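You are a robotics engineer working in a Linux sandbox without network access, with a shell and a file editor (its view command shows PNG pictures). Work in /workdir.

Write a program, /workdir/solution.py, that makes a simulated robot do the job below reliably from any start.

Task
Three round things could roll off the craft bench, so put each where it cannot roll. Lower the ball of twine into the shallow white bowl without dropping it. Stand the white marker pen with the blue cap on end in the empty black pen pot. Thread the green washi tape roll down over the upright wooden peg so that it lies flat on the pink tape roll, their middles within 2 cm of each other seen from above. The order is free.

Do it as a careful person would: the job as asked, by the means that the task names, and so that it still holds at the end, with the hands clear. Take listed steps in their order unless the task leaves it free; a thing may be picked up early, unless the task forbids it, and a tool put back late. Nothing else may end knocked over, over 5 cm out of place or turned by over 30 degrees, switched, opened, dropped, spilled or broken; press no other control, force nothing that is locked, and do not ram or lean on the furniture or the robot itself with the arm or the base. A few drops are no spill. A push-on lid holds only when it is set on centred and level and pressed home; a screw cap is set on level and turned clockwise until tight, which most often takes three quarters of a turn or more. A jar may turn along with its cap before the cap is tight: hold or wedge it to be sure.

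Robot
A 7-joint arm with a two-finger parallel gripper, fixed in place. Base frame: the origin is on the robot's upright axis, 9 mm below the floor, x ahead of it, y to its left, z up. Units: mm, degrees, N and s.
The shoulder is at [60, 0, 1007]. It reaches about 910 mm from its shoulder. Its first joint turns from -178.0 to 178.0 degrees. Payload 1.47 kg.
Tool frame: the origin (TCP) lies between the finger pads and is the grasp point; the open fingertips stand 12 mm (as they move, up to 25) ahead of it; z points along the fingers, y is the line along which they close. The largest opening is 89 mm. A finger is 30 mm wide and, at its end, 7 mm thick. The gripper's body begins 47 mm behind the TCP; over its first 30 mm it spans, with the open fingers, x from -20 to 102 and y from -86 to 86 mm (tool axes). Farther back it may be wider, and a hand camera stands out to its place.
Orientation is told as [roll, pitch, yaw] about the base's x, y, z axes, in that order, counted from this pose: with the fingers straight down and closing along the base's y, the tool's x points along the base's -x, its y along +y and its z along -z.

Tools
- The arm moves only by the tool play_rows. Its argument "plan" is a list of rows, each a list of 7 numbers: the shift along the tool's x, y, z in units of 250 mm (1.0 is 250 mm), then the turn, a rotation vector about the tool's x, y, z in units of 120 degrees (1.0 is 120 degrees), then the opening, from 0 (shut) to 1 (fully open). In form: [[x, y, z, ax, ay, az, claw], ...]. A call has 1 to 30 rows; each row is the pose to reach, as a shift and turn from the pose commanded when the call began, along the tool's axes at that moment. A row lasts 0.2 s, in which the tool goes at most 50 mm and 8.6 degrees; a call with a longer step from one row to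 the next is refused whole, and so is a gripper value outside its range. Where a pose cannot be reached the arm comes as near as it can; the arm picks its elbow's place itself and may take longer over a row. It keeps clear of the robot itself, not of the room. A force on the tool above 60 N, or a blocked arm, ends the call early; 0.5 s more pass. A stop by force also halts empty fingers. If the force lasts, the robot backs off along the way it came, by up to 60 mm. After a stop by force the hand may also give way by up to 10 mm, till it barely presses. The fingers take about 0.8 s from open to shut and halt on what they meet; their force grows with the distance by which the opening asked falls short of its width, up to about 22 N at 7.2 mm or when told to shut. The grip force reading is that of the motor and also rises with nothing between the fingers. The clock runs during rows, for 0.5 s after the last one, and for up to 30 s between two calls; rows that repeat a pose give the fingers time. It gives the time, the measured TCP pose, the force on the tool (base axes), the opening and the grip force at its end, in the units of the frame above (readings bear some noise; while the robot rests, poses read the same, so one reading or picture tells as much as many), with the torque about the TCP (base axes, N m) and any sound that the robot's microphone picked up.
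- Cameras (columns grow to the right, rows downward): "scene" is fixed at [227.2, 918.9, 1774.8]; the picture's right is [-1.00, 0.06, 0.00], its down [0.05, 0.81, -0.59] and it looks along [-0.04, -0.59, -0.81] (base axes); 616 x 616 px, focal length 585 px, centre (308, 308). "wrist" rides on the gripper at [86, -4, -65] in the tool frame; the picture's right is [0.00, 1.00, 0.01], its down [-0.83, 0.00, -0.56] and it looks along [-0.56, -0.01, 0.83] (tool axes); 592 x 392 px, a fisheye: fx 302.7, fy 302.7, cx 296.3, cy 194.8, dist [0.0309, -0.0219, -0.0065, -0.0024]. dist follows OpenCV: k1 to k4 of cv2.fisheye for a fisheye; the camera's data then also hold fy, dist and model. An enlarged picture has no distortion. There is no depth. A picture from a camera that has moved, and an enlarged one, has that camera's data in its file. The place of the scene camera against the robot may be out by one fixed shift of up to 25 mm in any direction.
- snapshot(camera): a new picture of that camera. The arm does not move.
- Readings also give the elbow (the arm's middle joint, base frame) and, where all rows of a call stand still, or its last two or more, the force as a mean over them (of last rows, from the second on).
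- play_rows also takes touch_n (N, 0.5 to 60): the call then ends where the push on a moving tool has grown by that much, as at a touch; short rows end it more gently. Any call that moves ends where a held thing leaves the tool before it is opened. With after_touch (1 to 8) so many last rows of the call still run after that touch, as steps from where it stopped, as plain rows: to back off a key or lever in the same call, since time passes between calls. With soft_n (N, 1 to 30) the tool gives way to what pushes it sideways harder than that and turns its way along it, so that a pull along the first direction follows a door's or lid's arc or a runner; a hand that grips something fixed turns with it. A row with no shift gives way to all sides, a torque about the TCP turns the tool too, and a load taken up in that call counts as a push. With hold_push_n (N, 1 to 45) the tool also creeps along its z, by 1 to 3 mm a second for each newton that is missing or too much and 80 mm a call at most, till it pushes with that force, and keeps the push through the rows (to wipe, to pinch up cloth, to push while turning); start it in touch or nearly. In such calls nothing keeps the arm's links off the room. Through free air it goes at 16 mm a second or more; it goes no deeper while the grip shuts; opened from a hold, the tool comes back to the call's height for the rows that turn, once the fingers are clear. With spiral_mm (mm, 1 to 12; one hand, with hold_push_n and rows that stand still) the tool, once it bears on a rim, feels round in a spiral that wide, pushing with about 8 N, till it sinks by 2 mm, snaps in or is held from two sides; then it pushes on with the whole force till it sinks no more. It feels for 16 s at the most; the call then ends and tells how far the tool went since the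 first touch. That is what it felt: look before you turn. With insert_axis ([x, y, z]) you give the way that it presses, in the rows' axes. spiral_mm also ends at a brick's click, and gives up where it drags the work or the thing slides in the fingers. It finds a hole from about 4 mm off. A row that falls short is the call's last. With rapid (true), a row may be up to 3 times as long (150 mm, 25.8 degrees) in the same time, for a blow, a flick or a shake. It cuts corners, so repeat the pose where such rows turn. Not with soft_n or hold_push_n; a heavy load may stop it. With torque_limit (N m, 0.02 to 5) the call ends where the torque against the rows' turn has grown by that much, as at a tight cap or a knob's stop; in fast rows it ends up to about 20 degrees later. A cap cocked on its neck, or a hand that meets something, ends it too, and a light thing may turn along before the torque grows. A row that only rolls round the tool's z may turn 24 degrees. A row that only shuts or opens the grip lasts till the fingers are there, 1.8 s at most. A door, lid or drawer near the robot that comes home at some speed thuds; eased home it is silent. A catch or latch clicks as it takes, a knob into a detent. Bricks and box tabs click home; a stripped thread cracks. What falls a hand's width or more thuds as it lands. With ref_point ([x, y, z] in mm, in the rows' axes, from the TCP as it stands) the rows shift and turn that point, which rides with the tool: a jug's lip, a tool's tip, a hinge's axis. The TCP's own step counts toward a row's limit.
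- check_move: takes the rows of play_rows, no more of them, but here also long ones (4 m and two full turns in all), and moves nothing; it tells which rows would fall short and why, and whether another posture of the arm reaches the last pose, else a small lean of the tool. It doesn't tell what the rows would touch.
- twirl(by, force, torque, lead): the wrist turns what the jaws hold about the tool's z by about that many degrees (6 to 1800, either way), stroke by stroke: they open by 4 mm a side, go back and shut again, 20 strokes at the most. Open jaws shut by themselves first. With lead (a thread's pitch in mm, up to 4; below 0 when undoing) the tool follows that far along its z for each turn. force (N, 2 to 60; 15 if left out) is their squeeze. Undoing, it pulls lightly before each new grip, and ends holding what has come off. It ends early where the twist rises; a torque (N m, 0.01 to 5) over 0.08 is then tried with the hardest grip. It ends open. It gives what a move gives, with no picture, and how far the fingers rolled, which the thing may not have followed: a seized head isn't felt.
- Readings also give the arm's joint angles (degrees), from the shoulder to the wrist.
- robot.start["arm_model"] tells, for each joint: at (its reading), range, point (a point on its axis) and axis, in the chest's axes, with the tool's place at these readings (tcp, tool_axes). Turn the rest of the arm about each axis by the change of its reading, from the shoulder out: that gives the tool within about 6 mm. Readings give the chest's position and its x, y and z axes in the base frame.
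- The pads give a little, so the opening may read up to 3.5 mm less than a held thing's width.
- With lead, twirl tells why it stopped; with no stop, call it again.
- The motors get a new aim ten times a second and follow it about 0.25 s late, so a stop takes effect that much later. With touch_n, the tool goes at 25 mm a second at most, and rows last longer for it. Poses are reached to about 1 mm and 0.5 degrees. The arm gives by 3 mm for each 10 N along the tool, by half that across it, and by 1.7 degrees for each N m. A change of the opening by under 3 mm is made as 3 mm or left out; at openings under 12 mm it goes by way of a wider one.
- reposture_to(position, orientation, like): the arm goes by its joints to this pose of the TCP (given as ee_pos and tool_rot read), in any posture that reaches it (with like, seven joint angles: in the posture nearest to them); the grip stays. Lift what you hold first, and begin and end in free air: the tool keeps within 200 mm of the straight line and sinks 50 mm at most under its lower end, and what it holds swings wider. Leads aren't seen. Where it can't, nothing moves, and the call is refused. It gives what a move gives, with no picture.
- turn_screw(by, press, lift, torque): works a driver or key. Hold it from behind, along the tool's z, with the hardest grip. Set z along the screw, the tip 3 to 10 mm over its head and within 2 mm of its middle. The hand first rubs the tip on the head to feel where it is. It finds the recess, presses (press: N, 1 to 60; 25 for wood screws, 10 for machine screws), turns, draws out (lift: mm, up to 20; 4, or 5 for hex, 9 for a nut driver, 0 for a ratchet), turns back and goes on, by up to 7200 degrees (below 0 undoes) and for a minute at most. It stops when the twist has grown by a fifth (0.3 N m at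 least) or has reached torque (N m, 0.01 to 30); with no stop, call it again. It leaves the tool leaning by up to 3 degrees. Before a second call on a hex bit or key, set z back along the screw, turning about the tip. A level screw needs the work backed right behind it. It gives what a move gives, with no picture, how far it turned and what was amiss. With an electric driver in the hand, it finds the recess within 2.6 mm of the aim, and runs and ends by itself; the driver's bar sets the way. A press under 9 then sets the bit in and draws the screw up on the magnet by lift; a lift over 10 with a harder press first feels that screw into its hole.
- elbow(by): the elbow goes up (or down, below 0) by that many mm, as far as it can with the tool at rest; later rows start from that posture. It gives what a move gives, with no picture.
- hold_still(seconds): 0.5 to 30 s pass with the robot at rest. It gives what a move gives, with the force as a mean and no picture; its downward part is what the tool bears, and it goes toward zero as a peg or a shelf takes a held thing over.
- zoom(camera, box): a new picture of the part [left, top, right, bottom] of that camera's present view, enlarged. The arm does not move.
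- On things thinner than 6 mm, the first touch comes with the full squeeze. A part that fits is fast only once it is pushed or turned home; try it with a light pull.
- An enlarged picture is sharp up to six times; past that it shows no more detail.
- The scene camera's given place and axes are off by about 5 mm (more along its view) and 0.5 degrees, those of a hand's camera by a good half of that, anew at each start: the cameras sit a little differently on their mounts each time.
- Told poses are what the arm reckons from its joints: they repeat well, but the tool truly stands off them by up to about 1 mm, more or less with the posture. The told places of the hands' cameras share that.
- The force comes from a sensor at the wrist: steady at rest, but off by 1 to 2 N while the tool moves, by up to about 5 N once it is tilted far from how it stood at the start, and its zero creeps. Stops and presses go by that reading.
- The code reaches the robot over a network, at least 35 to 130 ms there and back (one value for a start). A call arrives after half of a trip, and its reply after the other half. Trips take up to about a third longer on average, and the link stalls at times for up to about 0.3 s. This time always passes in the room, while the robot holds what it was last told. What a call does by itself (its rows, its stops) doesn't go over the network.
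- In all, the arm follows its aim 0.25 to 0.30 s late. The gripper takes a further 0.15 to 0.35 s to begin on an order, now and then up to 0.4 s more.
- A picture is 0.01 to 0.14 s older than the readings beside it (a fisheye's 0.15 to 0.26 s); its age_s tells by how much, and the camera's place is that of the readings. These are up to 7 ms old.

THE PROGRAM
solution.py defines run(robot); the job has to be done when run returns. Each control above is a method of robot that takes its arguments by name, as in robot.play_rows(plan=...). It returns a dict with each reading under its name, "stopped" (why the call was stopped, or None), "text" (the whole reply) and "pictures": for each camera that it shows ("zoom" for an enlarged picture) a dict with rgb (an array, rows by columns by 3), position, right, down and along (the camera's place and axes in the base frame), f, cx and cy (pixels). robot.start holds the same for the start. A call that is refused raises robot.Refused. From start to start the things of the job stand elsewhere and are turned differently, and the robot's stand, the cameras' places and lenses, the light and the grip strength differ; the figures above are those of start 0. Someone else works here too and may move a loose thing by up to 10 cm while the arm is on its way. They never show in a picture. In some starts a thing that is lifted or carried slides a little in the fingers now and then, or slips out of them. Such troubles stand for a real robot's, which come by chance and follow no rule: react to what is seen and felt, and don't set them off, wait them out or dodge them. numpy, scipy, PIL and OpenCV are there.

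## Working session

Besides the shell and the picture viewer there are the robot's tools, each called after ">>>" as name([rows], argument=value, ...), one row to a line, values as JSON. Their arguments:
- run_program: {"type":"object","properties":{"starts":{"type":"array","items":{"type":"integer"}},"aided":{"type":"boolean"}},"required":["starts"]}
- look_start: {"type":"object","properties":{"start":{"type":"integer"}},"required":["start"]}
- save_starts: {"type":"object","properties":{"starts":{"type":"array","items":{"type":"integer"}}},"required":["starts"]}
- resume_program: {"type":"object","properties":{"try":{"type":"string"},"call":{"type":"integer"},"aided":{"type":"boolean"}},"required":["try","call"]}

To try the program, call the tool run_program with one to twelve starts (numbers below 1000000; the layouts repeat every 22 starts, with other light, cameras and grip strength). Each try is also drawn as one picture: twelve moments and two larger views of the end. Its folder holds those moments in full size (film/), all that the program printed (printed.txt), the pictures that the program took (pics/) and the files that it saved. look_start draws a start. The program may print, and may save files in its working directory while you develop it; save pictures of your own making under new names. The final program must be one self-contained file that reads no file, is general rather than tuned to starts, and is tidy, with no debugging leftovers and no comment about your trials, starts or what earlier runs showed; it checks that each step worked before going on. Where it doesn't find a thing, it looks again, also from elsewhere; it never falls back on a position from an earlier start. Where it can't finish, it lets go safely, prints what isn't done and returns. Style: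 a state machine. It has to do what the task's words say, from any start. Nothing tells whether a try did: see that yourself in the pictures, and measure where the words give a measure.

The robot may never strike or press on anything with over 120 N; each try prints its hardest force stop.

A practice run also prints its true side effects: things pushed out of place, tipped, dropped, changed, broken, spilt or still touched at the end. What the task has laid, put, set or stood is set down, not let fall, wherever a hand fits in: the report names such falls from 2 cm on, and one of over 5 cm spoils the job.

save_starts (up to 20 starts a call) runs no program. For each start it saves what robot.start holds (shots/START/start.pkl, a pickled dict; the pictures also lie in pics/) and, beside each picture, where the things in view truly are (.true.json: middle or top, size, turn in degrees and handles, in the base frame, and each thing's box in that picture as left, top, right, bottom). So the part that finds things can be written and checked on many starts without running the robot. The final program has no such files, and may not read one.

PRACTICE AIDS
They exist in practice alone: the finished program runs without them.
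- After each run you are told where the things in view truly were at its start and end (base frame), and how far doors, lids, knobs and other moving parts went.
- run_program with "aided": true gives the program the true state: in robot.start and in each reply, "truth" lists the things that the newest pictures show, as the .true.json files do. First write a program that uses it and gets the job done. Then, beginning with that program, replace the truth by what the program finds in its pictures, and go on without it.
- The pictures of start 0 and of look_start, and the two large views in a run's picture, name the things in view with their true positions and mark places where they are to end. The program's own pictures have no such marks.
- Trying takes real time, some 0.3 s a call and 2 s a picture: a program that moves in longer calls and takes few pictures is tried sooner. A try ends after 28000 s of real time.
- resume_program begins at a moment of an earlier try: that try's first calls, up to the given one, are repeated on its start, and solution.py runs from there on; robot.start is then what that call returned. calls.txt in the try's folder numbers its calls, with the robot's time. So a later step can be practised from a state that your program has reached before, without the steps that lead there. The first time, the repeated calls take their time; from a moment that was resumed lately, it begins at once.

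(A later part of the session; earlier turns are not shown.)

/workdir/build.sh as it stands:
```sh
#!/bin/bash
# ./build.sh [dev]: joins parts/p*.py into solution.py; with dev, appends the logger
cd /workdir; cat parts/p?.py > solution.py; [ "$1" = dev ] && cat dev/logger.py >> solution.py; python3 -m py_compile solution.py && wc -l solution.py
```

```bash
cd /workdir && ./build.sh dev && cat dev/logger.py && cat dev/lg.sh && cat dev/ed.py && ls
```

```text
1513 solution.py


# ======== development only
import pickle as _pk, time as _tm
_LOG=open('log.txt','w'); _ST={}
np.set_printoptions(precision=1,suppress=True,linewidth=250)
def _log(*a): print(*a,file=_LOG,flush=True)
def _truth(r):
    out=''
    for n,t in zip(['ball','bowl','pen','pot','roll','pink'],r.get('truth') or []):
        v=np.array([*t['centre'],t['tilt']])
        if n in _ST and np.abs(_ST[n]-v).max()>1.1:
            out+=' %s%s'%(n,v.astype(int))
            if 'ee_pos' in r and np.linalg.norm(v[:3]-r['ee_pos'])<90: out+='tool%s'%tool_pose(r).inverse().place(v[:3])
        if n not in _ST or np.abs(_ST[n]-v).max()>1.1: _ST[n]=v
    return out
class _Spy:
    def __init__(s,r): s.r=r; s.start=r.start; s.Refused=r.Refused; s.n=0; _truth(r.start)
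    def __getattr__(s,k):
        def f(**a):
            s.n+=1
            try: r=getattr(s.r,k)(**a)
            except s.Refused:
                _log(s.n,'  REFUSED',k,*[f'{x}={np.array(v)}' for x,v in a.items() if x!='plan']); raise
            if k=='check_move':
                if 'short' in r['text']: _log(s.n,'  check',r['text'][:170])
            elif k=='zoom': _log(s.n,'  zoom',_truth(r))
            else: _log(s.n,' ',k[:4],len(a.get('plan',[])) or ('like%.0f'%np.abs(np.array(a['like'])-r['joint angles']).max() if 'like' in a else ''),'t%.0f'%r['time_s'],np.array(r['ee_pos']),*(['miss',np.array(r['ee_pos'])-a['position']] if 'like' in a else []),'F',np.array(r['force']),'op',r['opening'],'q',np.array(r['joint angles']).astype(int),r['stopped'] or '',*[f'{x}={r[x]}' for x in r if 'sound' in x or 'heard' in x or 'short' in x],_truth(r))
            return r
        return f
def _desc(s): return 'None' if not s else '%s c%s ax%s r%.1f l%.1f s%.2f'%(s.kind.name,s.centre,np.round(s.axis*100).astype(int),s.radius,s.length,s.score)
def _wrap(name):
    g=getattr(Job,name)
    def f(self,*a,**k):
        _log('==',name,self.task.kind.name if self.task else ''); return g(self,*a,**k)
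    setattr(Job,name,f)
for _s in State:
    if hasattr(Job,_s.name.lower()) and _s is not State.DONE: _wrap(_s.name.lower())
_loc=Job.locate
def _locate(self,kind,*a,**k):
    r=_loc(self,kind,*a,**k); _log('    locate',kind.name,_desc(r)); return r
Job.locate=_locate
_fit=fit; _IM=[]
def fit(solid,views,*a,**k):
    import sys
    r=_fit(solid,views,*a,**k); who=sys._getframe(1).f_code.co_name
    if who=='find_again': who=sys._getframe(2).f_code.co_name
    if who not in('settle','<genexpr>','<listcomp>') and views:
        v=views[-1]; _log('    fit',who,_desc(r),'d',r.centre-solid.centre,'tool',v.tool.inverse().place(r.centre))
        im=np.ascontiguousarray(v.rgb[:,:,::-1]).copy(); im[v.layers['free']<.5,0]//=2
        for o in r.kind.outlines: cv2.polylines(im,[cv2.convexHull((v.project(r.place(o.shape))*16).astype(np.int32))],True,(0,0,255),1,cv2.LINE_AA,4)
        im=cv2.resize(im,(270,270),interpolation=cv2.INTER_AREA); cv2.putText(im,'%s %.2f'%(who,r.score),(3,14),0,.5,(255,0,255),1); _IM.append(im)
    return r
def _w2(cls,name):
    g=getattr(cls,name)
    def f(self,*a,**k):
        r=g(self,*a,**k); _log('    '+name,*[x for x in a if isinstance(x,str)],'%.2f'%r if isinstance(r,float) else _desc(r) if name=='result' else (r[0],len(r[1]),r[2]) if name=='route' else r); return r
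    setattr(cls,name,f)
for _c in (TwineTask,PenTask,RollTask): _w2(_c,'holder_shows'); _w2(_c,'result')
_w2(View,'share'); _w2(Job,'plan_grasp'); _w2(Surroundings,'route')
_print=print
def print(*a,**k):
    _print(*a,**k)
    if not k: _print('!!',*a,file=_LOG,flush=True)
def run(robot):
    _pk.dump({k:v for k,v in robot.start.items()},open('start.pkl','wb'))
    t=_tm.time(); j=Job(_Spy(robot))
    try: j.run()
    finally:
        _log('level',j.level,'bearings',np.array(j.bench_bearings),'real',_tm.time()-t)
        ims=_IM+[_IM[0]*0]*(-len(_IM)%7)
        cv2.imwrite('fits.png',np.vstack([np.hstack(ims[i:i+7]) for i in range(0,len(ims),7)]))
#!/bin/bash
# lg.sh run from to : compact log (from/to may be sed addresses)
sed -n "${2:-1},${3:-60}p" runs/$1/log.txt | sed -E 's/stopped in row ([0-9]+): the force on the tool changed[^[]*\./TOUCH\1/; s/  +/ /g; s/\[ /[/g; s/; another posture of the arm reaches the last pose/ AP/; s/ miss \[[^]]*\] F \[[^]]*\] op [0-9.]*//; s/reposture_to position=//; s/orientation=//' | grep -v "^[0-9]* zoom *$\|^[0-9]* hold" | cut -c1-${W:-150} | uniq -f1
def sub(s,a,b,n=1):
    assert s.count(a)>=1,a
    assert n==0 or s.count(a)==n,(a,s.count(a))
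    return s.replace(a,b)
def between(s,a,b,new):
    i=s.index(a); j=s.index(b,i); return s[:i]+new+s[j:]
def rd(n): return open(f'/workdir/parts/p{n}.py').read()
def wr(n,s): open(f'/workdir/parts/p{n}.py','w').write(s)
__pycache__
build.sh
dev
parts
pics
runs
shots
solution.py
start0
view
```

>>> run_program(starts=[8], aided=true)

```text
start 8: the program ran to its end; ended at 246 s after 181 calls; force stops 0; side effects: none; picture: runs/018_start8/film.png
truly, at the start (base frame, mm): ball of twine middle [415.0, 342.0, 881.0], turned 69.0 degrees; bead dish middle [489.0, 113.0, 864.0], turned -118.0 degrees; marker pen middle [330.0, 297.0, 854.0], turned -44.0 degrees; pen pot middle [230.0, 414.0, 897.0], turned 50.0 degrees; washi tape roll middle [498.0, 372.0, 853.0], turned 34.0 degrees; washi tape roll middle [308.0, 557.0, 867.0], turned 176.0 degrees
truly, at the end (base frame, mm): ball of twine middle [488.0, 111.0, 888.0], turned 47.0 degrees; bead dish middle [489.0, 111.0, 864.0], turned -119.0 degrees; marker pen middle [230.0, 413.0, 921.0], turned 41.0 degrees; pen pot middle [230.0, 414.0, 897.0], turned 49.0 degrees; washi tape roll middle [308.0, 553.0, 883.0], turned 105.0 degrees; washi tape roll middle [308.0, 557.0, 867.0], turned 176.0 degrees; blue blending brush middle [682.0, 266.0, 887.0], turned -76.0 degrees; red blending brush middle [745.0, 196.0, 887.0], turned 11.0 degrees; end of the washi roll middle [623.0, 367.0, 853.0], turned -44.0 degrees
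truly, parts that move: blue ink pad lid turns from 0 (shut) to 178 (open) degrees: -0 at the start, -0 to -0 on the way, -0 at the end; red ink pad lid turns from 0 (shut) to 178 (open) degrees: -0 at the start, -0 to -0 on the way, -0 at the end
APPROACH: the ball of twine is no longer where it was
ball of twine: in its place
green tape roll: in its place
marker pen: in its place
```

```bash
cd /workdir && ls runs | tail -3 && grep -n "==\|!!\|REFUSED\|holder_shows\|result\|plan_grasp" runs/018_start8/log.txt | cut -c1-170
```

```text
015_start6
017_start8
018_start8
1:== survey 
34:== choose 
35:== find ball of twine
54:== approach ball of twine
55:    plan_grasp Grasp(twist=0, tilt=3, cost=0.0, final=True)
62:!! APPROACH: the ball of twine is no longer where it was
63:== recover ball of twine
66:== choose ball of twine
67:== find ball of twine
86:== approach ball of twine
87:    plan_grasp Grasp(twist=0, tilt=3, cost=0.0, final=True)
94:== take ball of twine
105:== carry ball of twine
114:== set_down ball of twine
119:    fit holder_shows white bowl c[487.5 113.1 862.2] ax[  0   0 100] r54.3 l38.3 s1.00 d [ 0.1 -0.1 -0. ] tool [-3.   0.2 79.9]
120:    holder_shows True
125:== check ball of twine
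137:    fit result white bowl c[488.5 110.6 862.4] ax[  0   0 100] r54.3 l38.3 s0.96 d [ 1.1 -2.6  0.1] tool [-24.4 -83.6 222.7]
138:    result ball of twine c[487.4 113.3 887.4] ax[  0   0 100] r39.9 l76.5 s0.90
139:== choose ball of twine
140:== find green tape roll
159:== approach green tape roll
160:    plan_grasp Grasp(twist=0, tilt=46, cost=0.0, final=True)
167:== take green tape roll
178:== carry green tape roll
189:== set_down green tape roll
196:    holder_shows True
202:== check green tape roll
212:    fit result green tape roll c[307.4 552.5 879.2] ax[  4  -3 100] r23.6 l16.1 s0.63 d [-1.1 -0.5 -1.6] tool [-15.7  89.6 207.6]
213:    result green tape roll c[307.4 552.5 879.2] ax[  4  -3 100] r23.6 l16.1 s0.63
214:== choose green tape roll
215:== find marker pen
234:== approach marker pen
235:    plan_grasp Grasp(twist=-91.74778181686497, tilt=-15, cost=1.8116518787790996, final=True)
242:== take marker pen
253:== carry marker pen
266:== set_down marker pen
272:    holder_shows True
278:== check marker pen
287:    fit result pen pot c[229.7 413.1 895.9] ax[  0   0 100] r43.4 l105.2 s1.00 d [-0.4 -0.8 -0.1] tool [-15.2 -86.4 190.1]
288:    result marker pen c[229.6 413.6 920.3] ax[ -1   0 100] r9.6 l143.9 s0.75
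289:== choose marker pen
290:== review marker pen
299:    fit result green tape roll c[307.5 552.7 879.2] ax[  4  -2 100] r23.6 l16.1 s0.63 d [-1.1 -0.3 -1.6] tool [-15.5  88.4 207.5]
300:    result green tape roll c[307.5 552.7 879.2] ax[  4  -2 100] r23.6 l16.1 s0.63
301:== choose marker pen
302:== review marker pen
313:    fit result white bowl c[488.6 110.8 862.4] ax[  0   0 100] r54.3 l38.3 s0.96 d [ 1.2 -2.5  0.2] tool [-23.6 -81.2 223.4]
314:    result ball of twine c[487.4 113.3 887.4] ax[  0   0 100] r39.9 l76.5 s0.90
315:== choose marker pen
316:== finish marker pen
317:!! ball of twine: in its place
318:!! green tape roll: in its place
319:!! marker pen: in its place
```

View /workdir/runs/018_start8/fits.png

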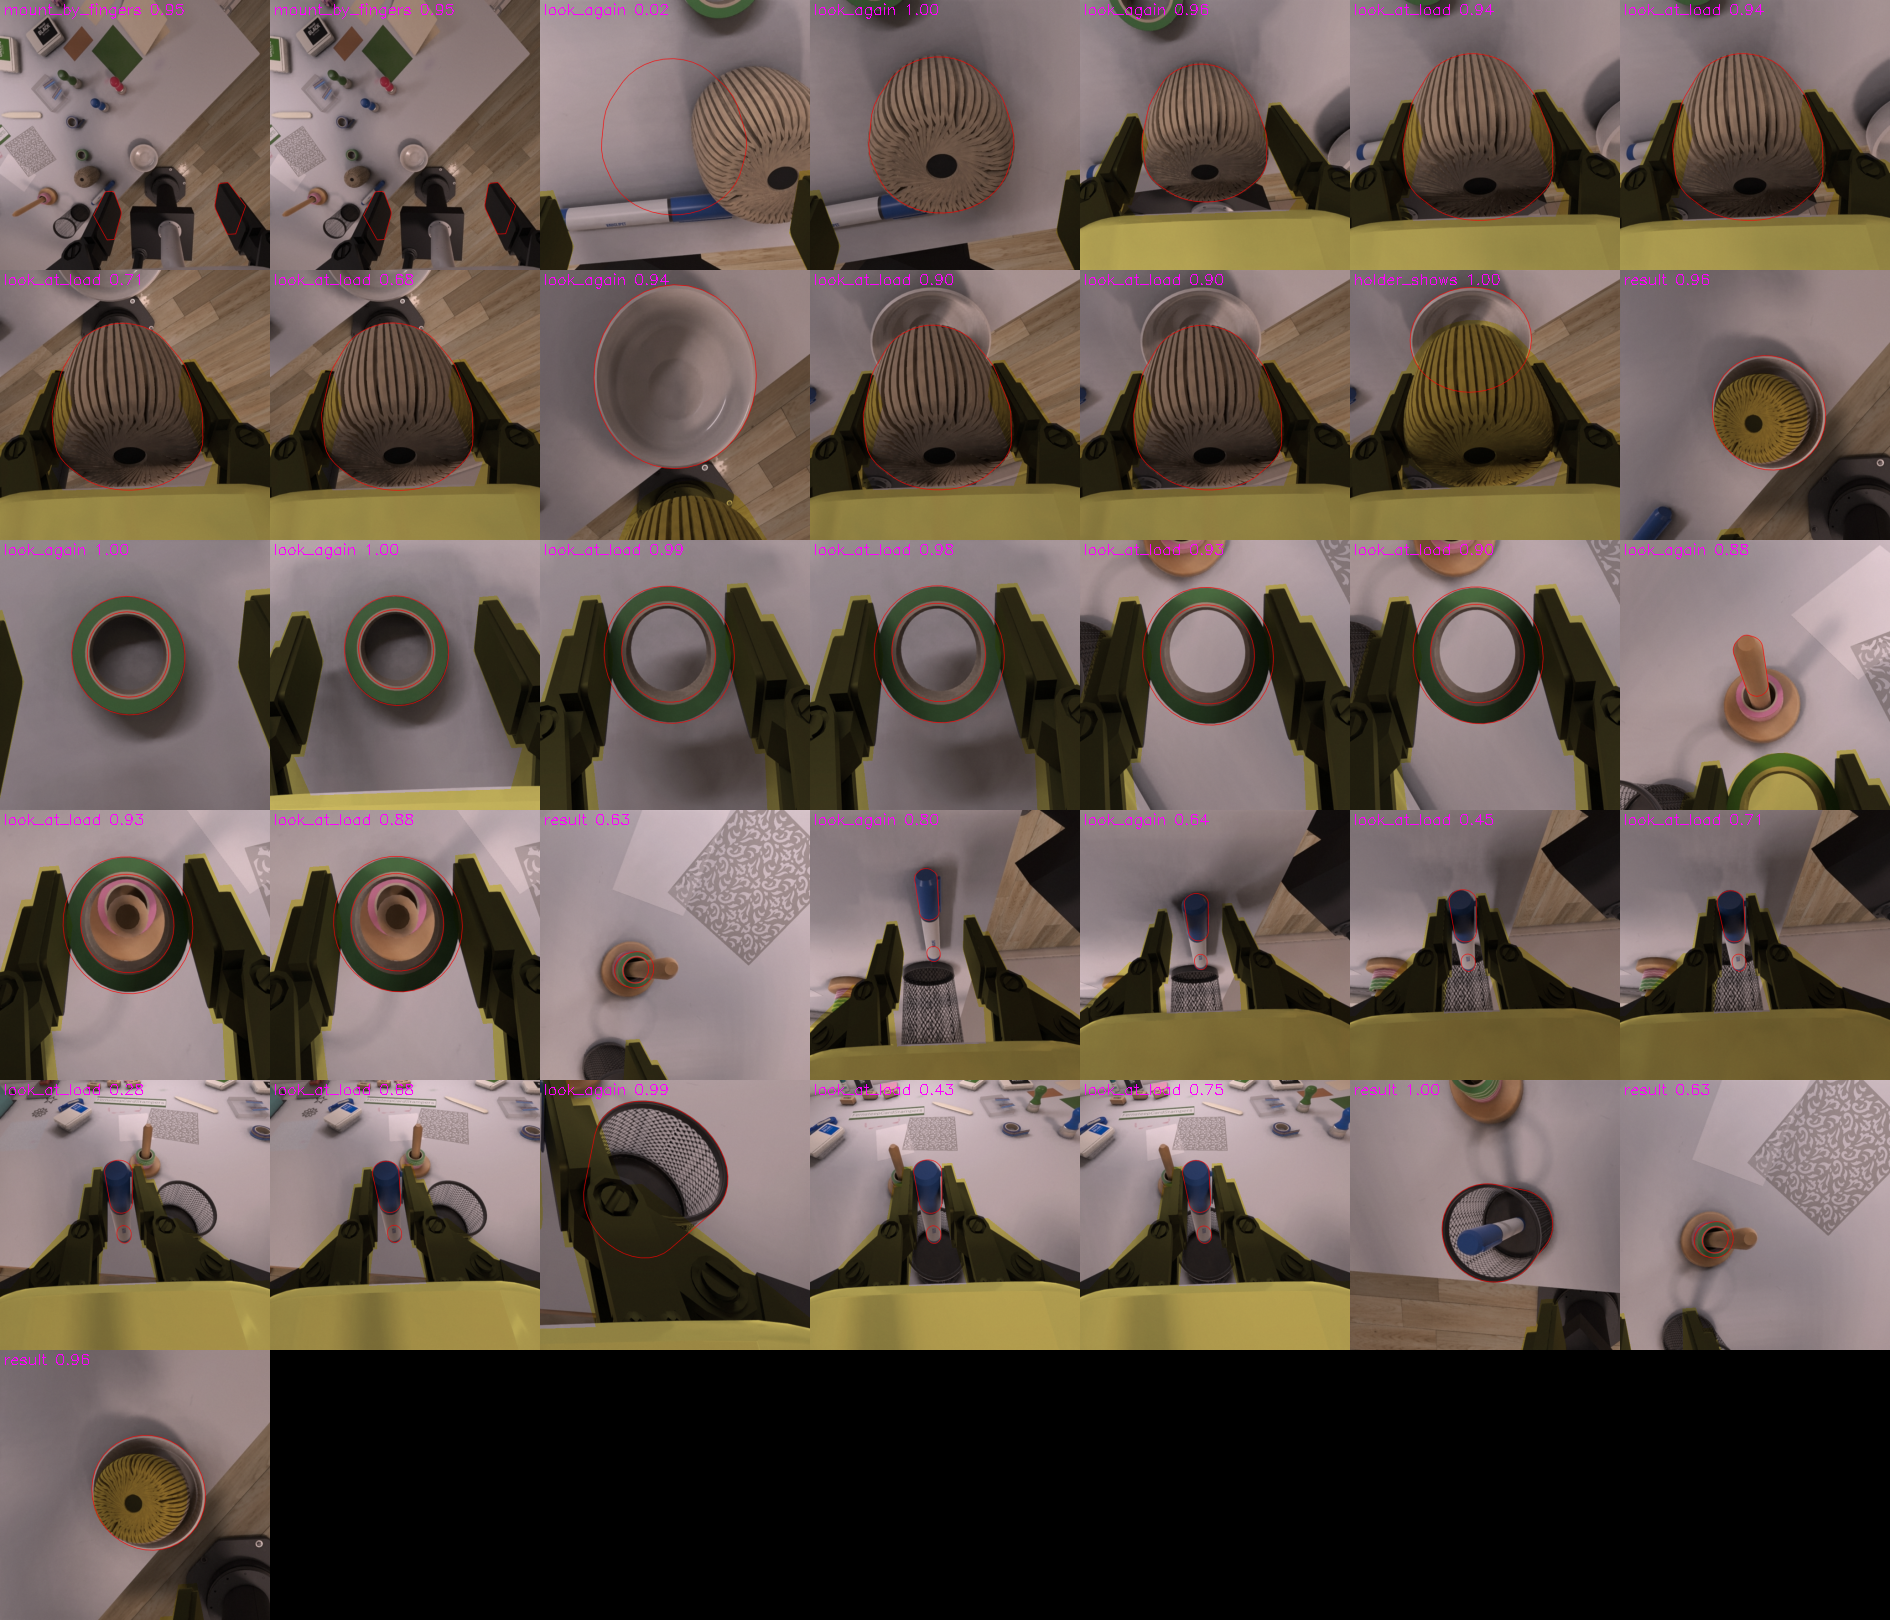

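>>> run_program(starts=[28,35,36,39,27,38,42,43,26,29,22], aided=true)

```text
start 28: the program ran to its end; ended at 267 s after 219 calls; force stops 0; side effects: none; picture: runs/019_start28/film.png
truly, at the start (base frame, mm): ball of twine middle [476.0, 325.0, 865.0], turned -36.0 degrees; bead dish middle [525.0, 204.0, 849.0], turned 164.0 degrees; marker pen middle [236.0, 555.0, 841.0], turned -17.0 degrees; pen pot middle [57.0, 743.0, 884.0], turned -91.0 degrees; washi tape roll middle [408.0, 510.0, 839.0], turned -160.0 degrees; washi tape roll middle [324.0, 607.0, 851.0], turned -2.0 degrees; tape peg stand middle [321.0, 612.0, 892.0], turned -27.0 degrees
truly, at the end (base frame, mm): ball of twine middle [520.0, 203.0, 872.0], turned -66.0 degrees; bead dish middle [521.0, 203.0, 849.0], turned 164.0 degrees; marker pen middle [56.0, 742.0, 908.0], turned 86.0 degrees; pen pot middle [57.0, 743.0, 884.0], turned -91.0 degrees; washi tape roll middle [321.0, 612.0, 867.0], turned 137.0 degrees; washi tape roll middle [324.0, 607.0, 851.0], turned -2.0 degrees; blue blending brush middle [710.0, 377.0, 873.0], turned -31.0 degrees; end of the washi roll middle [633.0, 453.0, 839.0], turned -39.0 degrees; red blending brush middle [797.0, 367.0, 873.0], turned -12.0 degrees
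truly, parts that move: blue ink pad lid turns from 0 (shut) to 178 (open) degrees: -0 at the start, -0 to -0 on the way, -0 at the end; red ink pad lid turns from 0 (shut) to 178 (open) degrees: -0 at the start, -0 to -0 on the way, -0 at the end
CARRY: the ball of twine doesn't show where it was gripped
ball of twine: in its place
green tape roll: in its place
marker pen: in its place

start 35: the program ran to its end; ended at 310 s after 284 calls; force stops 0; side effects: none; picture: runs/019_start35/film.png
truly, at the start (base frame, mm): ball of twine middle [566.0, 234.0, 758.0], turned 147.0 degrees; bead dish middle [685.0, 155.0, 743.0], turned 64.0 degrees; marker pen middle [424.0, 392.0, 736.0], turned -4.0 degrees; pen pot middle [289.0, 581.0, 776.0], turned 10.0 degrees; washi tape roll middle [430.0, 628.0, 734.0], turned 101.0 degrees; washi tape roll middle [437.0, 544.0, 746.0], turned -28.0 degrees
truly, at the end (base frame, mm): ball of twine middle [683.0, 154.0, 764.0], turned -112.0 degrees; bead dish middle [683.0, 155.0, 743.0], turned 66.0 degrees; marker pen middle [289.0, 581.0, 799.0], turned 42.0 degrees; pen pot middle [289.0, 581.0, 776.0], turned 10.0 degrees; washi tape roll middle [436.0, 539.0, 760.0], turned 81.0 degrees; washi tape roll middle [438.0, 544.0, 746.0], turned -28.0 degrees; blue blending brush middle [737.0, 261.0, 764.0], turned -101.0 degrees; red blending brush middle [811.0, 241.0, 764.0], turned -37.0 degrees; green card middle [881.0, 202.0, 728.0], turned -54.0 degrees; end of the washi roll middle [689.0, 366.0, 735.0], turned -51.0 degrees; folded card front middle [977.0, 85.0, 754.0], turned to 31.0 degrees (shut 0.0, open 180.0); washi tape roll middle [696.0, 390.0, 734.0], turned -51.0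 degrees; folded card middle [982.0, 79.0, 728.0], turned -49.0 degrees; green blending brush middle [857.0, 366.0, 764.0], turned -8.0 degrees
truly, parts that move: folded card front turns from 0 (shut) to 180 (open) degrees: 31 at the start, 31 to 31 on the way, 31 at the end; blue ink pad lid turns from 0 (shut) to 178 (open) degrees: -0 at the start, -0 to -0 on the way, -0 at the end; red ink pad lid turns from 0 (shut) to 178 (open) degrees: -0 at the start, -0 to -0 on the way, -0 at the end
APPROACH: the ball of twine is no longer where it was
ball of twine: in its place
green tape roll: in its place
marker pen: in its place

start 36: the program ran to its end; ended at 230 s after 189 calls; force stops 0; side effects: none; picture: runs/019_start36/film.png
truly, at the start (base frame, mm): ball of twine middle [654.0, 165.0, 789.0], turned 115.0 degrees; bead dish middle [749.0, 68.0, 774.0], turned -49.0 degrees; marker pen middle [326.0, 356.0, 766.0], turned -38.0 degrees; pen pot middle [206.0, 518.0, 803.0], turned 46.0 degrees; washi tape roll middle [452.0, 313.0, 765.0], turned -78.0 degrees; washi tape roll middle [341.0, 525.0, 777.0], turned -177.0 degrees
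truly, at the end (base frame, mm): ball of twine middle [747.0, 67.0, 796.0], turned 159.0 degrees; bead dish middle [748.0, 67.0, 774.0], turned -49.0 degrees; marker pen middle [209.0, 518.0, 824.0], turned 52.0 degrees; pen pot middle [206.0, 518.0, 803.0], turned 46.0 degrees; washi tape roll middle [346.0, 524.0, 792.0], turned -41.0 degrees; washi tape roll middle [341.0, 525.0, 777.0], turned -177.0 degrees; red blending brush middle [747.0, 229.0, 796.0], turned 15.0 degrees; folded card front middle [940.0, 93.0, 785.0], turned to 31.0 degrees (shut 0.0, open 180.0); folded card middle [943.0, 86.0, 758.0], turned -65.0 degrees; blue blending brush middle [708.0, 303.0, 796.0], turned -81.0 degrees; green card middle [844.0, 248.0, 758.0], turned -44.0 degrees; green blending brush middle [780.0, 321.0, 796.0], turned -45.0 degrees
truly, parts that move: folded card front turns from 0 (shut) to 180 (open) degrees: 31 at the start, 31 to 31 on the way, 31 at the end; blue ink pad lid turns from 0 (shut) to 178 (open) degrees: -0 at the start, -0 to -0 on the way, -0 at the end; red ink pad lid turns from 0 (shut) to 178 (open) degrees: -0 at the start, -0 to -0 on the way, -0 at the end
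APPROACH: the marker pen is no longer where it was
ball of twine: in its place
green tape roll: in its place
marker pen: in its place

start 39: the program ran to its end; ended at 333 s after 295 calls; force stops 0; side effects: none; picture: runs/019_start39/film.png
truly, at the start (base frame, mm): ball of twine middle [384.0, 380.0, 874.0], turned -40.0 degrees; bead dish middle [797.0, 72.0, 856.0], turned 86.0 degrees; marker pen middle [207.0, 520.0, 845.0], turned -168.0 degrees; pen pot middle [24.0, 730.0, 886.0], turned -20.0 degrees; washi tape roll middle [534.0, 337.0, 844.0], turned 44.0 degrees; washi tape roll middle [328.0, 627.0, 857.0], turned 154.0 degrees; tape peg stand middle [330.0, 623.0, 899.0], turned -54.0 degrees
truly, at the end (base frame, mm): ball of twine middle [797.0, 72.0, 881.0], turned -78.0 degrees; bead dish middle [797.0, 72.0, 856.0], turned 86.0 degrees; marker pen middle [18.0, 731.0, 908.0], turned 74.0 degrees; pen pot middle [24.0, 730.0, 886.0], turned -20.0 degrees; washi tape roll middle [329.0, 623.0, 873.0], turned 75.0 degrees; washi tape roll middle [328.0, 627.0, 857.0], turned 154.0 degrees; red blending brush middle [734.0, 329.0, 879.0], turned -23.0 degrees; folded card front middle [1028.0, 187.0, 867.0], turned to 31.0 degrees (shut 0.0, open 180.0); green card middle [897.0, 301.0, 837.0], turned -44.0 degrees; folded card middle [1035.0, 181.0, 837.0], turned -39.0 degrees; green blending brush middle [789.0, 376.0, 879.0], turned -50.0 degrees
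truly, parts that move: folded card front turns from 0 (shut) to 180 (open) degrees: 31 at the start, 31 to 31 on the way, 31 at the end; blue ink pad lid turns from 0 (shut) to 178 (open) degrees: -0 at the start, -0 to -0 on the way, -0 at the end; red ink pad lid turns from 0 (shut) to 178 (open) degrees: -0 at the start, -0 to -0 on the way, -0 at the end
APPROACH: the ball of twine is no longer where it was
ball of twine: in its place
green tape roll: in its place
marker pen: in its place

start 27: the program ran to its end; ended at 210 s after 164 calls; force stops 0; side effects: none; picture: runs/019_start27/film.png
truly, at the start (base frame, mm): ball of twine middle [476.0, 245.0, 750.0], turned 38.0 degrees; bead dish middle [620.0, 129.0, 736.0], turned -144.0 degrees; marker pen middle [333.0, 367.0, 729.0], turned 2.0 degrees; pen pot middle [8.0, 688.0, 767.0], turned 151.0 degrees; washi tape roll middle [473.0, 367.0, 727.0], turned -51.0 degrees; washi tape roll middle [313.0, 561.0, 738.0], turned -51.0 degrees; tape peg stand middle [312.0, 563.0, 778.0], turned -47.0 degrees
truly, at the end (base frame, mm): ball of twine middle [620.0, 128.0, 756.0], turned 20.0 degrees; bead dish middle [619.0, 129.0, 736.0], turned -144.0 degrees; marker pen middle [7.0, 690.0, 788.0], turned 83.0 degrees; pen pot middle [8.0, 688.0, 767.0], turned 151.0 degrees; washi tape roll middle [312.0, 563.0, 752.0], turned -12.0 degrees; washi tape roll middle [313.0, 561.0, 738.0], turned -50.0 degrees; red blending brush middle [666.0, 293.0, 757.0], turned -21.0 degrees; blue blending brush middle [637.0, 354.0, 757.0], turned -70.0 degrees; green card middle [810.0, 287.0, 720.0], turned -44.0 degrees; folded card front middle [921.0, 167.0, 746.0], turned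 to 31.0 degrees (shut 0.0, open 180.0); folded card middle [921.0, 160.0, 720.0], turned -96.0 degrees; end of the washi roll middle [595.0, 415.0, 727.0], turned -41.0 degrees
truly, parts that move: folded card front turns from 0 (shut) to 180 (open) degrees: 31 at the start, 31 to 31 on the way, 31 at the end; blue ink pad lid turns from 0 (shut) to 178 (open) degrees: -0 at the start, -0 to -0 on the way, -0 at the end; red ink pad lid turns from 0 (shut) to 178 (open) degrees: -0 at the start, -0 to -0 on the way, -0 at the end; die press cover plate turns from 0 (shut) to 112 (open) degrees: -0 at the start, -0 to -0 on the way, -0 at the end; die press carriage slides from 0 (shut) to 241 (open) mm: 0 at the start, 0 to 0 on the way, 0 at the end
ball of twine: in its place
green tape roll: in its place
marker pen: in its place

start 38: the program ran to its end; ended at 257 s after 214 calls; force stops 0; side effects: none; picture: runs/019_start38/film.png
truly, at the start (base frame, mm): ball of twine middle [473.0, 483.0, 746.0], turned 64.0 degrees; bead dish middle [632.0, 146.0, 732.0], turned 102.0 degrees; marker pen middle [410.0, 356.0, 725.0], turned -172.0 degrees; pen pot middle [128.0, 581.0, 764.0], turned 128.0 degrees; washi tape roll middle [277.0, 503.0, 723.0], turned 21.0 degrees; washi tape roll middle [347.0, 568.0, 734.0], turned -138.0 degrees
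truly, at the end (base frame, mm): ball of twine middle [629.0, 145.0, 752.0], turned 26.0 degrees; bead dish middle [630.0, 146.0, 732.0], turned 101.0 degrees; marker pen middle [124.0, 585.0, 786.0], turned 57.0 degrees; pen pot middle [128.0, 582.0, 764.0], turned 128.0 degrees; washi tape roll middle [347.0, 565.0, 748.0], turned 18.0 degrees; washi tape roll middle [347.0, 568.0, 734.0], turned -138.0 degrees; red blending brush middle [697.0, 281.0, 752.0], turned -46.0 degrees; green card middle [841.0, 290.0, 716.0], turned -44.0 degrees; blue blending brush middle [741.0, 401.0, 752.0], turned -27.0 degrees; end of the washi roll middle [627.0, 418.0, 723.0], turned -41.0 degrees; folded card front middle [954.0, 191.0, 742.0], turned to 31.0 degrees (shut 0.0, open 180.0)
truly, parts that move: folded card front turns from 0 (shut) to 180 (open) degrees: 31 at the start, 31 to 31 on the way, 31 at the end; blue ink pad lid turns from 0 (shut) to 178 (open) degrees: -0 at the start, -0 to -0 on the way, -0 at the end; red ink pad lid turns from 0 (shut) to 178 (open) degrees: -0 at the start, -0 to -0 on the way, -0 at the end
ball of twine: in its place
green tape roll: in its place
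marker pen: in its place

start 42: the program ran to its end; ended at 341 s after 264 calls; force stops 0; side effects: none; picture: runs/019_start42/film.png
truly, at the start (base frame, mm): ball of twine middle [611.0, 140.0, 751.0], turned -30.0 degrees; bead dish middle [760.0, 26.0, 735.0], turned -76.0 degrees; marker pen middle [460.0, 371.0, 725.0], turned -102.0 degrees; pen pot middle [263.0, 659.0, 760.0], turned -57.0 degrees; washi tape roll middle [568.0, 413.0, 725.0], turned -71.0 degrees; washi tape roll middle [437.0, 537.0, 736.0], turned 30.0 degrees; tape peg stand middle [438.0, 532.0, 778.0], turned -54.0 degrees; blue blending brush middle [751.0, 306.0, 754.0], turned -53.0 degrees; end of the washi roll middle [702.0, 372.0, 725.0], turned -47.0 degrees; washi tape roll middle [708.0, 396.0, 725.0], turned -47.0 degrees
truly, at the end (base frame, mm): ball of twine middle [758.0, 28.0, 758.0], turned -43.0 degrees; bead dish middle [757.0, 27.0, 735.0], turned -76.0 degrees; marker pen middle [265.0, 662.0, 779.0], turned 4.0 degrees; pen pot middle [263.0, 659.0, 760.0], turned -57.0 degrees; washi tape roll middle [439.0, 532.0, 750.0], turned -56.0 degrees; washi tape roll middle [437.0, 537.0, 736.0], turned 30.0 degrees; folded card front middle [1001.0, 112.0, 744.0], turned to 31.0 degrees (shut 0.0, open 180.0); green card middle [900.0, 222.0, 718.0], turned -50.0 degrees; folded card middle [1006.0, 106.0, 718.0], turned -45.0 degrees; blue blending brush middle [751.0, 306.0, 754.0], turned -53.0 degrees; red blending brush middle [850.0, 297.0, 754.0], turned -102.0 degrees
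truly, parts that move: folded card front turns from 0 (shut) to 180 (open) degrees: 31 at the start, 31 to 31 on the way, 31 at the end; blue ink pad lid turns from 0 (shut) to 178 (open) degrees: -0 at the start, -0 to -0 on the way, -0 at the end; red ink pad lid turns from 0 (shut) to 178 (open) degrees: -0 at the start, -0 to -0 on the way, -0 at the end; tape runner roller turns from 0 (shut) to 360 (open) degrees: -0 at the start, -0 to -0 on the way, -0 at the end; tape runner cover turns from 0 (shut) to 150 (open) degrees: 0 at the start, 0 to 0 on the way, 0 at the end
SET_DOWN: in this grip the hand would meet the pen pot
SET_DOWN: in this grip the hand would meet the pen pot
ball of twine: in its place
green tape roll: in its place
marker pen: in its place

start 43: the program ran to its end; ended at 231 s after 190 calls; force stops 0; side effects: none; picture: runs/019_start43/film.png
truly, at the start (base frame, mm): ball of twine middle [394.0, 349.0, 770.0], turned -159.0 degrees; bead dish middle [690.0, 98.0, 755.0], turned -168.0 degrees; marker pen middle [205.0, 449.0, 747.0], turned -144.0 degrees; pen pot middle [77.0, 542.0, 784.0], turned 66.0 degrees; washi tape roll middle [311.0, 394.0, 746.0], turned -32.0 degrees; washi tape roll middle [262.0, 590.0, 757.0], turned 153.0 degrees; tape peg stand middle [265.0, 589.0, 794.0], turned -27.0 degrees; end of the washi roll middle [549.0, 461.0, 746.0], turned -40.0 degrees; washi tape roll middle [551.0, 486.0, 746.0], turned -40.0 degrees; blue blending brush middle [609.0, 404.0, 776.0], turned -23.0 degrees; red blending brush middle [619.0, 316.0, 776.0], turned -45.0 degrees
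truly, at the end (base frame, mm): ball of twine middle [687.0, 101.0, 776.0], turned -156.0 degrees; bead dish middle [688.0, 100.0, 755.0], turned -165.0 degrees; marker pen middle [74.0, 543.0, 805.0], turned 53.0 degrees; pen pot middle [77.0, 542.0, 784.0], turned 66.0 degrees; washi tape roll middle [265.0, 590.0, 771.0], turned 11.0 degrees; washi tape roll middle [262.0, 590.0, 757.0], turned 153.0 degrees; red blending brush middle [619.0, 316.0, 776.0], turned -45.0 degrees; folded card front middle [892.0, 236.0, 766.0], turned to 31.0 degrees (shut 0.0, open 180.0); folded card middle [898.0, 231.0, 739.0], turned -38.0 degrees; green card middle [773.0, 335.0, 739.0], turned -43.0 degrees; blue blending brush middle [609.0, 404.0, 776.0], turned -23.0 degrees
truly, parts that move: folded card front turns from 0 (shut) to 180 (open) degrees: 31 at the start, 31 to 31 on the way, 31 at the end; blue ink pad lid turns from 0 (shut) to 178 (open) degrees: -0 at the start, -0 to -0 on the way, -0 at the end; red ink pad lid turns from 0 (shut) to 178 (open) degrees: -0 at the start, -0 to -0 on the way, -0 at the end
ball of twine: in its place
green tape roll: in its place
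marker pen: in its place

start 26: the program ran to its end; ended at 373 s after 388 calls; force stops 0; side effects: none; picture: runs/019_start26/film.png
truly, at the start (base frame, mm): ball of twine middle [517.0, 424.0, 853.0], turned -147.0 degrees; bead dish middle [631.0, 279.0, 837.0], turned 111.0 degrees; marker pen middle [315.0, 398.0, 829.0], turned 37.0 degrees; pen pot middle [145.0, 614.0, 873.0], turned 89.0 degrees; washi tape roll middle [249.0, 471.0, 827.0], turned 74.0 degrees; washi tape roll middle [314.0, 575.0, 839.0], turned -113.0 degrees; tape peg stand middle [308.0, 574.0, 881.0], turned -46.0 degrees
truly, at the end (base frame, mm): ball of twine middle [629.0, 278.0, 860.0], turned -170.0 degrees; bead dish middle [630.0, 279.0, 837.0], turned 111.0 degrees; marker pen middle [141.0, 616.0, 898.0], turned 86.0 degrees; pen pot middle [145.0, 614.0, 873.0], turned 89.0 degrees; washi tape roll middle [307.0, 575.0, 855.0], turned 72.0 degrees; washi tape roll middle [314.0, 575.0, 839.0], turned -113.0 degrees; red blending brush middle [743.0, 278.0, 860.0], turned -54.0 degrees; blue blending brush middle [684.0, 389.0, 860.0], turned -19.0 degrees; end of the washi roll middle [613.0, 425.0, 827.0], turned -41.0 degrees; green blending brush middle [813.0, 364.0, 860.0], turned 12.0 degrees; green card middle [856.0, 277.0, 819.0], turned -44.0 degrees; washi tape roll middle [616.0, 453.0, 827.0], turned -41.0 degrees; washi tape strip middle [731.0, 483.0, 838.0], turned -46.0 degrees; washi tape strip middle [766.0, 507.0, 838.0], turned -64.0 degrees; folded card front middle [985.0, 164.0, 849.0], turned to 31.0 degrees (shut 0.0, open 180.0); acrylic stamping block middle [736.0, 518.0, 828.0], turned -55.0 degrees
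truly, parts that move: folded card front turns from 0 (shut) to 180 (open) degrees: 31 at the start, 31 to 31 on the way, 31 at the end; blue ink pad lid turns from 0 (shut) to 178 (open) degrees: -0 at the start, -0 to -0 on the way, -0 at the end; red ink pad lid turns from 0 (shut) to 178 (open) degrees: -0 at the start, -0 to -0 on the way, -0 at the end
APPROACH: the ball of twine is no longer where it was
ball of twine: in its place
green tape roll: in its place
marker pen: in its place

start 29: the program ran to its end; ended at 202 s after 159 calls; force stops 0; side effects: none; picture: runs/019_start29/film.png
truly, at the start (base frame, mm): ball of twine middle [446.0, 257.0, 769.0], turned -23.0 degrees; bead dish middle [684.0, 15.0, 755.0], turned 163.0 degrees; marker pen middle [372.0, 337.0, 748.0], turned -152.0 degrees; pen pot middle [146.0, 606.0, 787.0], turned 60.0 degrees; washi tape roll middle [300.0, 407.0, 746.0], turned -180.0 degrees; washi tape roll middle [392.0, 523.0, 757.0], turned -142.0 degrees
truly, at the end (base frame, mm): ball of twine middle [682.0, 15.0, 776.0], turned -55.0 degrees; bead dish middle [683.0, 14.0, 755.0], turned 163.0 degrees; marker pen middle [143.0, 608.0, 810.0], turned 56.0 degrees; pen pot middle [146.0, 606.0, 787.0], turned 60.0 degrees; washi tape roll middle [396.0, 528.0, 771.0], turned -167.0 degrees; washi tape roll middle [392.0, 523.0, 757.0], turned -142.0 degrees; red blending brush middle [724.0, 198.0, 776.0], turned -37.0 degrees; blue blending brush middle [670.0, 275.0, 776.0], turned -58.0 degrees; green card middle [853.0, 179.0, 739.0], turned -52.0 degrees; folded card front middle [952.0, 63.0, 765.0], turned to 31.0 degrees (shut 0.0, open 180.0); folded card middle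 [957.0, 58.0, 739.0], turned -47.0 degrees; green blending brush middle [728.0, 300.0, 776.0], turned -35.0 degrees
truly, parts that move: folded card front turns from 0 (shut) to 180 (open) degrees: 31 at the start, 31 to 31 on the way, 31 at the end; blue ink pad lid turns from 0 (shut) to 178 (open) degrees: -0 at the start, -0 to -0 on the way, -0 at the end; red ink pad lid turns from 0 (shut) to 178 (open) degrees: -0 at the start, -0 to -0 on the way, -0 at the end
ball of twine: in its place
green tape roll: in its place
marker pen: in its place

start 22: the program ran to its end; ended at 256 s after 206 calls; force stops 0; side effects: none; picture: runs/019_start22/film.png
truly, at the start (base frame, mm): ball of twine middle [441.0, 136.0, 883.0], turned -29.0 degrees; bead dish middle [579.0, 25.0, 865.0], turned -130.0 degrees; marker pen middle [322.0, 389.0, 856.0], turned 76.0 degrees; pen pot middle [142.0, 738.0, 900.0], turned 123.0 degrees; washi tape roll middle [567.0, 248.0, 854.0], turned -116.0 degrees; washi tape roll middle [351.0, 541.0, 866.0], turned 3.0 degrees; blue blending brush middle [666.0, 237.0, 888.0], turned 6.0 degrees
truly, at the end (base frame, mm): ball of twine middle [576.0, 28.0, 890.0], turned 19.0 degrees; bead dish middle [578.0, 27.0, 865.0], turned -130.0 degrees; marker pen middle [141.0, 738.0, 925.0], turned 79.0 degrees; pen pot middle [142.0, 738.0, 900.0], turned 123.0 degrees; washi tape roll middle [350.0, 540.0, 882.0], turned -80.0 degrees; washi tape roll middle [351.0, 541.0, 866.0], turned 3.0 degrees; red blending brush middle [736.0, 172.0, 888.0], turned -60.0 degrees; blue blending brush middle [666.0, 237.0, 888.0], turned 6.0 degrees; folded card front middle [913.0, -17.0, 877.0],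 turned to 31.0 degrees (shut 0.0, open 180.0)
truly, parts that move: folded card front turns from 0 (shut) to 180 (open) degrees: 31 at the start, 31 to 31 on the way, 31 at the end; blue ink pad lid turns from 0 (shut) to 178 (open) degrees: -0 at the start, -0 to -0 on the way, -0 at the end; red ink pad lid turns from 0 (shut) to 178 (open) degrees: -0 at the start, -0 to -0 on the way, -0 at the end
APPROACH: the ball of twine is no longer where it was
ball of twine: in its place
green tape roll: in its place
marker pen: in its place
```

```bash
cd /workdir && n=$(grep -n "== take ball" runs/019_start28/log.txt | head -1 | cut -d: -f1); W=190 dev/lg.sh 019_start28 $n $((n+42))
```

```text
== take ball of twine
36 play 3 t44 [476.7 325. 946.2] F [0.1 -0.1 0.1] op 88.8 q [40 10 -3 108 2 58 -21] 
37 play 18 t48 [476.5 325.3 882.2] F [0. 0.5 0.2] op 88.8 q [36 14 1 114 1 48 -20] 
 fit look_again ball of twine c[476.5 325.6 866.5] ax[0 0 100] r37.7 l72.2 s0.96 d [0. 0.7 -0. ] tool [-0.1 -0.2 15.7]
39 play 5 t49 [476.2 325.1 876.1] F [0.1 0.1 0.3] op 88.8 q [36 14 1 114 1 47 -20] 
40 play 4 t51 [476.2 325.1 876.2] F [0.5 0.4 0.2] op 71.2 q [36 14 1 114 0 47 -20] 
41 play 6 t53 [476.5 325.4 907.7] F [0.3 0.2 -0.9] op 71.2 q [36 12 1 112 0 52 -20] ball[476 326 897 0]tool[-0.3 -0.7 10.7]
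 fit look_at_load ball of twine c[476.9 325.8 897.8] ax[0 0 100] r37.7 l72.2 s0.80 d [0.3 0.4 -0.2] tool [0.5 -0. 9.9]
 fit look_at_load ball of twine c[476.8 325.8 897.5] ax[0 0 100] r37.7 l72.2 s0.81 d [0.2 0.4 -0.4] tool [0.5 -0.1 10.1]
== carry ball of twine
 route (40, 1, 0)
43 play 4 t55 [476.4 324.8 948.4] F [0.1 0.2 -0.7] op 71.2 q [35 9 1 108 0 58 -20] ball[477 325 937 0]tool[-0.1 0.4 11.4]
44 repo like0 t57 [444.8 169.4 967.1] q [23 -11 0 129 0 58 0] ball[445 170 956 0]tool[-0.2 -0.4 11.1]
 fit look_at_load ball of twine c[444.1 168.7 956. ] ax[0 0 100] r37.7 l72.2 s0.34 d [-0.8 -0.9 -1.3] tool [-1.1 0.4 10.9]
 fit look_at_load ball of twine c[439.2 163. 952.1] ax[0 0 100] r37.7 l72.2 s0.39 d [-6.1 -6.8 -5. ] tool [-8. 3.7 14.5]
!! CARRY: the ball of twine doesn't show where it was gripped
== recover ball of twine
47 play 4 t60 [445.1 168.3 966.8] F [0.4 0. -0.8] op 71.2 q [23 -11 0 129 0 58 0] 
== set_aside ball of twine
 route (0, 1, 40)
48 repo like1 t61 [476.3 325.4 952.6] q [36 9 0 108 1 59 -21] ball[476 326 942 0]tool[-0.2 -0.5 10.6]
49 play 4 t63 [475.8 325.5 912.3] F [0.3 0.3 -0.8] op 71.2 q [36 12 1 112 1 53 -20] ball[476 326 902 0]tool[-0. -0.1 10.3]
50 play 21 t67 [476.1 325.6 876.2] F [-0.8 -0.5 3.5] op 71.2 q [36 14 1 114 0 47 -20] ball[476 326 865 0]tool[-0.3 -0.3 11.2]
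51 play 4 t70 [476. 325.6 876.2] F [-0.3 0. 0.7] op 82.0 q [36 14 1 114 0 47 -20] 
52 play 7 t72 [475.9 325. 933. ] F [-0.1 -0.2 0.1] op 82.0 q [36 10 1 110 0 56 -20] 
== choose ball of twine
== find ball of twine
 route (40, 1, 0)
53 play 4 t73 [475.8 324.7 973.3] F [0.1 -0.1 0.3] op 82.0 q [36 8 1 106 0 62 -20] 
54 repo like1 t74 [437.2 247.1 1043.2] q [32 -22 0 134 0 44 0] 
 route (0, 1, 0)
57 repo like1 t77 [499.9 101.7 1043.5] q [12 -22 0 134 0 44 0] 
 locate white bowl white bowl c[523.6 202.8 848.2] ax[0 0 100] r50.9 l35.9 s0.98
 route (0, 1, 0)
60 repo like1 t80 [480.8 220.1 1043.2] q [27 -17 0 130 0 44 -1] 
```

```bash
cd /workdir && n=$(grep -n "== approach marker" runs/019_start42/log.txt | head -1 | cut -d: -f1); W=200 dev/lg.sh 019_start42 $n $((n+62)); grep -c REFUSED runs/019*/log.txt
```

```text
== approach marker pen
 plan_grasp Grasp(twist=-145.4405238570555, tilt=-24, cost=0.96960349238037, final=True)
113 play 4 t148 [469. 271.4 928.9] F [-0.2 0.3 0.4] op 42.0 q [33 -5 0 138 0 24 0] 
 route (0, 1, 0)
114 repo like3 t150 [451.5 328.3 793.3] q [36 17 3 131 50 17 95] 
 fit look_again marker pen c[460.5 370.5 727.2] ax[-20 -98 0] r7.8 l116.0 s0.84 d [-0.7 -1.1 -0. ] tool [-12.1 0.2 78.5]
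== take marker pen
118 play 3 t153 [451.2 327.5 793.6] F [0. 0. -0.1] op 42.0 q [35 17 3 131 50 18 94] 
119 play 11 t156 [451.6 326.8 754.7] F [0.1 -0.2 0.3] op 42.0 q [35 23 4 129 59 15 84] 
 fit look_again marker pen c[459.7 370.3 727.2] ax[-18 -98 0] r7.8 l116.0 s0.75 d [-0.8 -0.1 0. ] tool [-29. 1.1 43.5]
121 play 5 t158 [451.4 326.6 749. ] F [0. 0. -0.1] op 42.0 q [35 24 5 129 60 14 83] 
122 play 4 t160 [451.9 326.8 749.3] F [-0.4 -0.1 2.4] op 17.2 q [35 24 5 129 61 14 83] 
123 play 6 t162 [451.3 326.7 780.7] F [-0.2 -0.1 -0.2] op 17.2 q [37 19 1 130 54 17 90] pen[460 371 757 0]tool[-31.6 0.4 40. ]
 fit look_at_load marker pen c[460.3 370.5 758.7] ax[-18 -98 0] r7.8 l116.0 s0.70 d [1.1 0.1 -0.2] tool [-31.5 0. 38.7]
 fit look_at_load marker pen c[460.4 372.1 757.5] ax[-18 -98 1] r7.8 l116.0 s0.69 d [1.2 1.7 -1.4] tool [-32.4 0.3 40.4]
== carry marker pen
 route (0, 1, 40)
125 repo like0 t163 [407. 372.4 798.8] q [44 16 1 130 27 21 97] pen[400 413 769 10]tool[-31.6 0.4 39.9]
126 repo like0 t165 [366.2 401.9 814.9] q [51 14 1 130 0 24 103] pen[350 432 777 23]tool[-31.6 1.2 40.1]
127 repo like4 t166 [337.3 423.8 835.6] q [61 11 -2 130 -25 27 109] pen[321 442 790 38]tool[-32.4 1.3 40.3]
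128 repo like1 t167 [318. 451.8 866.4] q [64 9 1 129 -53 31 117] pen[311 461 816 55]tool[-32.3 0.9 40.3]
129 repo like2 t169 [294.7 492.2 910.8] q [70 6 2 129 -81 34 124] pen[301 500 860 72]tool[-32.6 0.7 40.2]
130 repo like6 t170 [252.7 542.8 970.3] q [73 4 5 129 -107 38 130] pen[271 557 923 90]tool[-33.6 0.6 40.6]
131 play 4 t172 [253.3 542.7 929.3] F [-0.2 0. 0.4] op 17.2 q [73 9 6 129 -112 40 137] pen[271 556 883 89]tool[-33. 0.8 39.3]
 fit look_at_load marker pen c[270.3 556.7 884.9] ax[-1 2 100] r7.8 l116.0 s0.56 d [-0.6 0.9 -0.1] tool [-31.3 0. 38.5]
 fit look_at_load marker pen c[271.2 557.6 883.2] ax[-1 1 100] r7.8 l116.0 s0.61 d [0.9 0.9 -1.5] tool [-32.3 -0.1 40.4]
 fit look_again pen pot c[263.9 662.2 760. ] ax[0 0 100] r34.9 l84.0 s0.97 d [0.2 2.3 0. ] tool [-119.7 -85.5 146.5]
== set_down marker pen
!! SET_DOWN: in this grip the hand would meet the pen pot
== recover marker pen
134 play 4 t173 [253.3 542.7 929.5] F [0. -0.1 0.5] op 17.2 q [73 9 6 129 -112 40 137] 
== set_aside marker pen
 route (0, 1, 40)
135 repo like1 t175 [308.3 472.4 878.4] q [67 9 4 130 -81 36 130] pen[314 479 827 71]tool[-32.9 1.3 40.4]
136 repo like0 t176 [332.7 421.1 843.4] q [59 10 3 130 -49 33 121] pen[324 432 793 51]tool[-32.9 1. 40.6]
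137 repo like3 t178 [356. 391.6 826.6] q [49 11 5 131 -18 29 115] pen[341 415 783 32]tool[-32. 1.6 40.6]
138 repo like1 t179 [396. 366.7 823. ] q [44 12 2 132 12 25 107] pen[388 404 789 15]tool[-31. 0.8 40.6]
139 repo like0 t181 [451.2 326.5 823.9] q [38 12 0 132 44 22 99] pen[460 371 800 1]tool[-31.6 0.3 40.3]
140 play 4 t182 [451.3 326.9 784.1] F [0. 0. 0.] op 17.2 q [35 19 3 131 52 17 91] pen[460 371 760 0]tool[-31.2 0.3 40.4]
141 play 21 t187 [452.6 326.9 749.4] F [-0.2 -0.2 0.7] op 17.2 q [33 24 7 129 59 14 83] stopped in row 21: the force on the tool changed by as much as was asked; the commanded pose now lies on the row
142 play 4 t189 [452.6 326.9 749.4] F [-0.2 -0.1 0.2] op 28.3 q [33 24 7 129 59 14 83] 
143 play 7 t191 [452.3 327.1 809. ] F [0. 0. -0.2] op 28.3 q [37 15 1 131 47 20 96] 
== choose marker pen
== find marker pen
 route (0, 1, 0)
144 repo like0 t194 [322.4 579.9 928.7] q [65 19 0 106 0 31 0] 
 route (0, 1, 0)
147 repo like2 t196 [163.2 627.8 928.7] q [78 19 2 106 -2 31 1] 
 locate pen pot pen pot c[263.5 660. 760.2] ax[0 0 100] r34.9 l84.1 s1.00
 route (0, 1, 0)
150 repo like1 t200 [358.5 389. 928.8] q [51 -6 1 139 0 24 0] 
runs/019_start22/log.txt:0
runs/019_start26/log.txt:0
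runs/019_start27/log.txt:0
runs/019_start28/log.txt:0
runs/019_start29/log.txt:0
runs/019_start35/log.txt:0
runs/019_start36/log.txt:0
runs/019_start38/log.txt:0
runs/019_start39/log.txt:0
runs/019_start42/log.txt:0
runs/019_start43/log.txt:0
```

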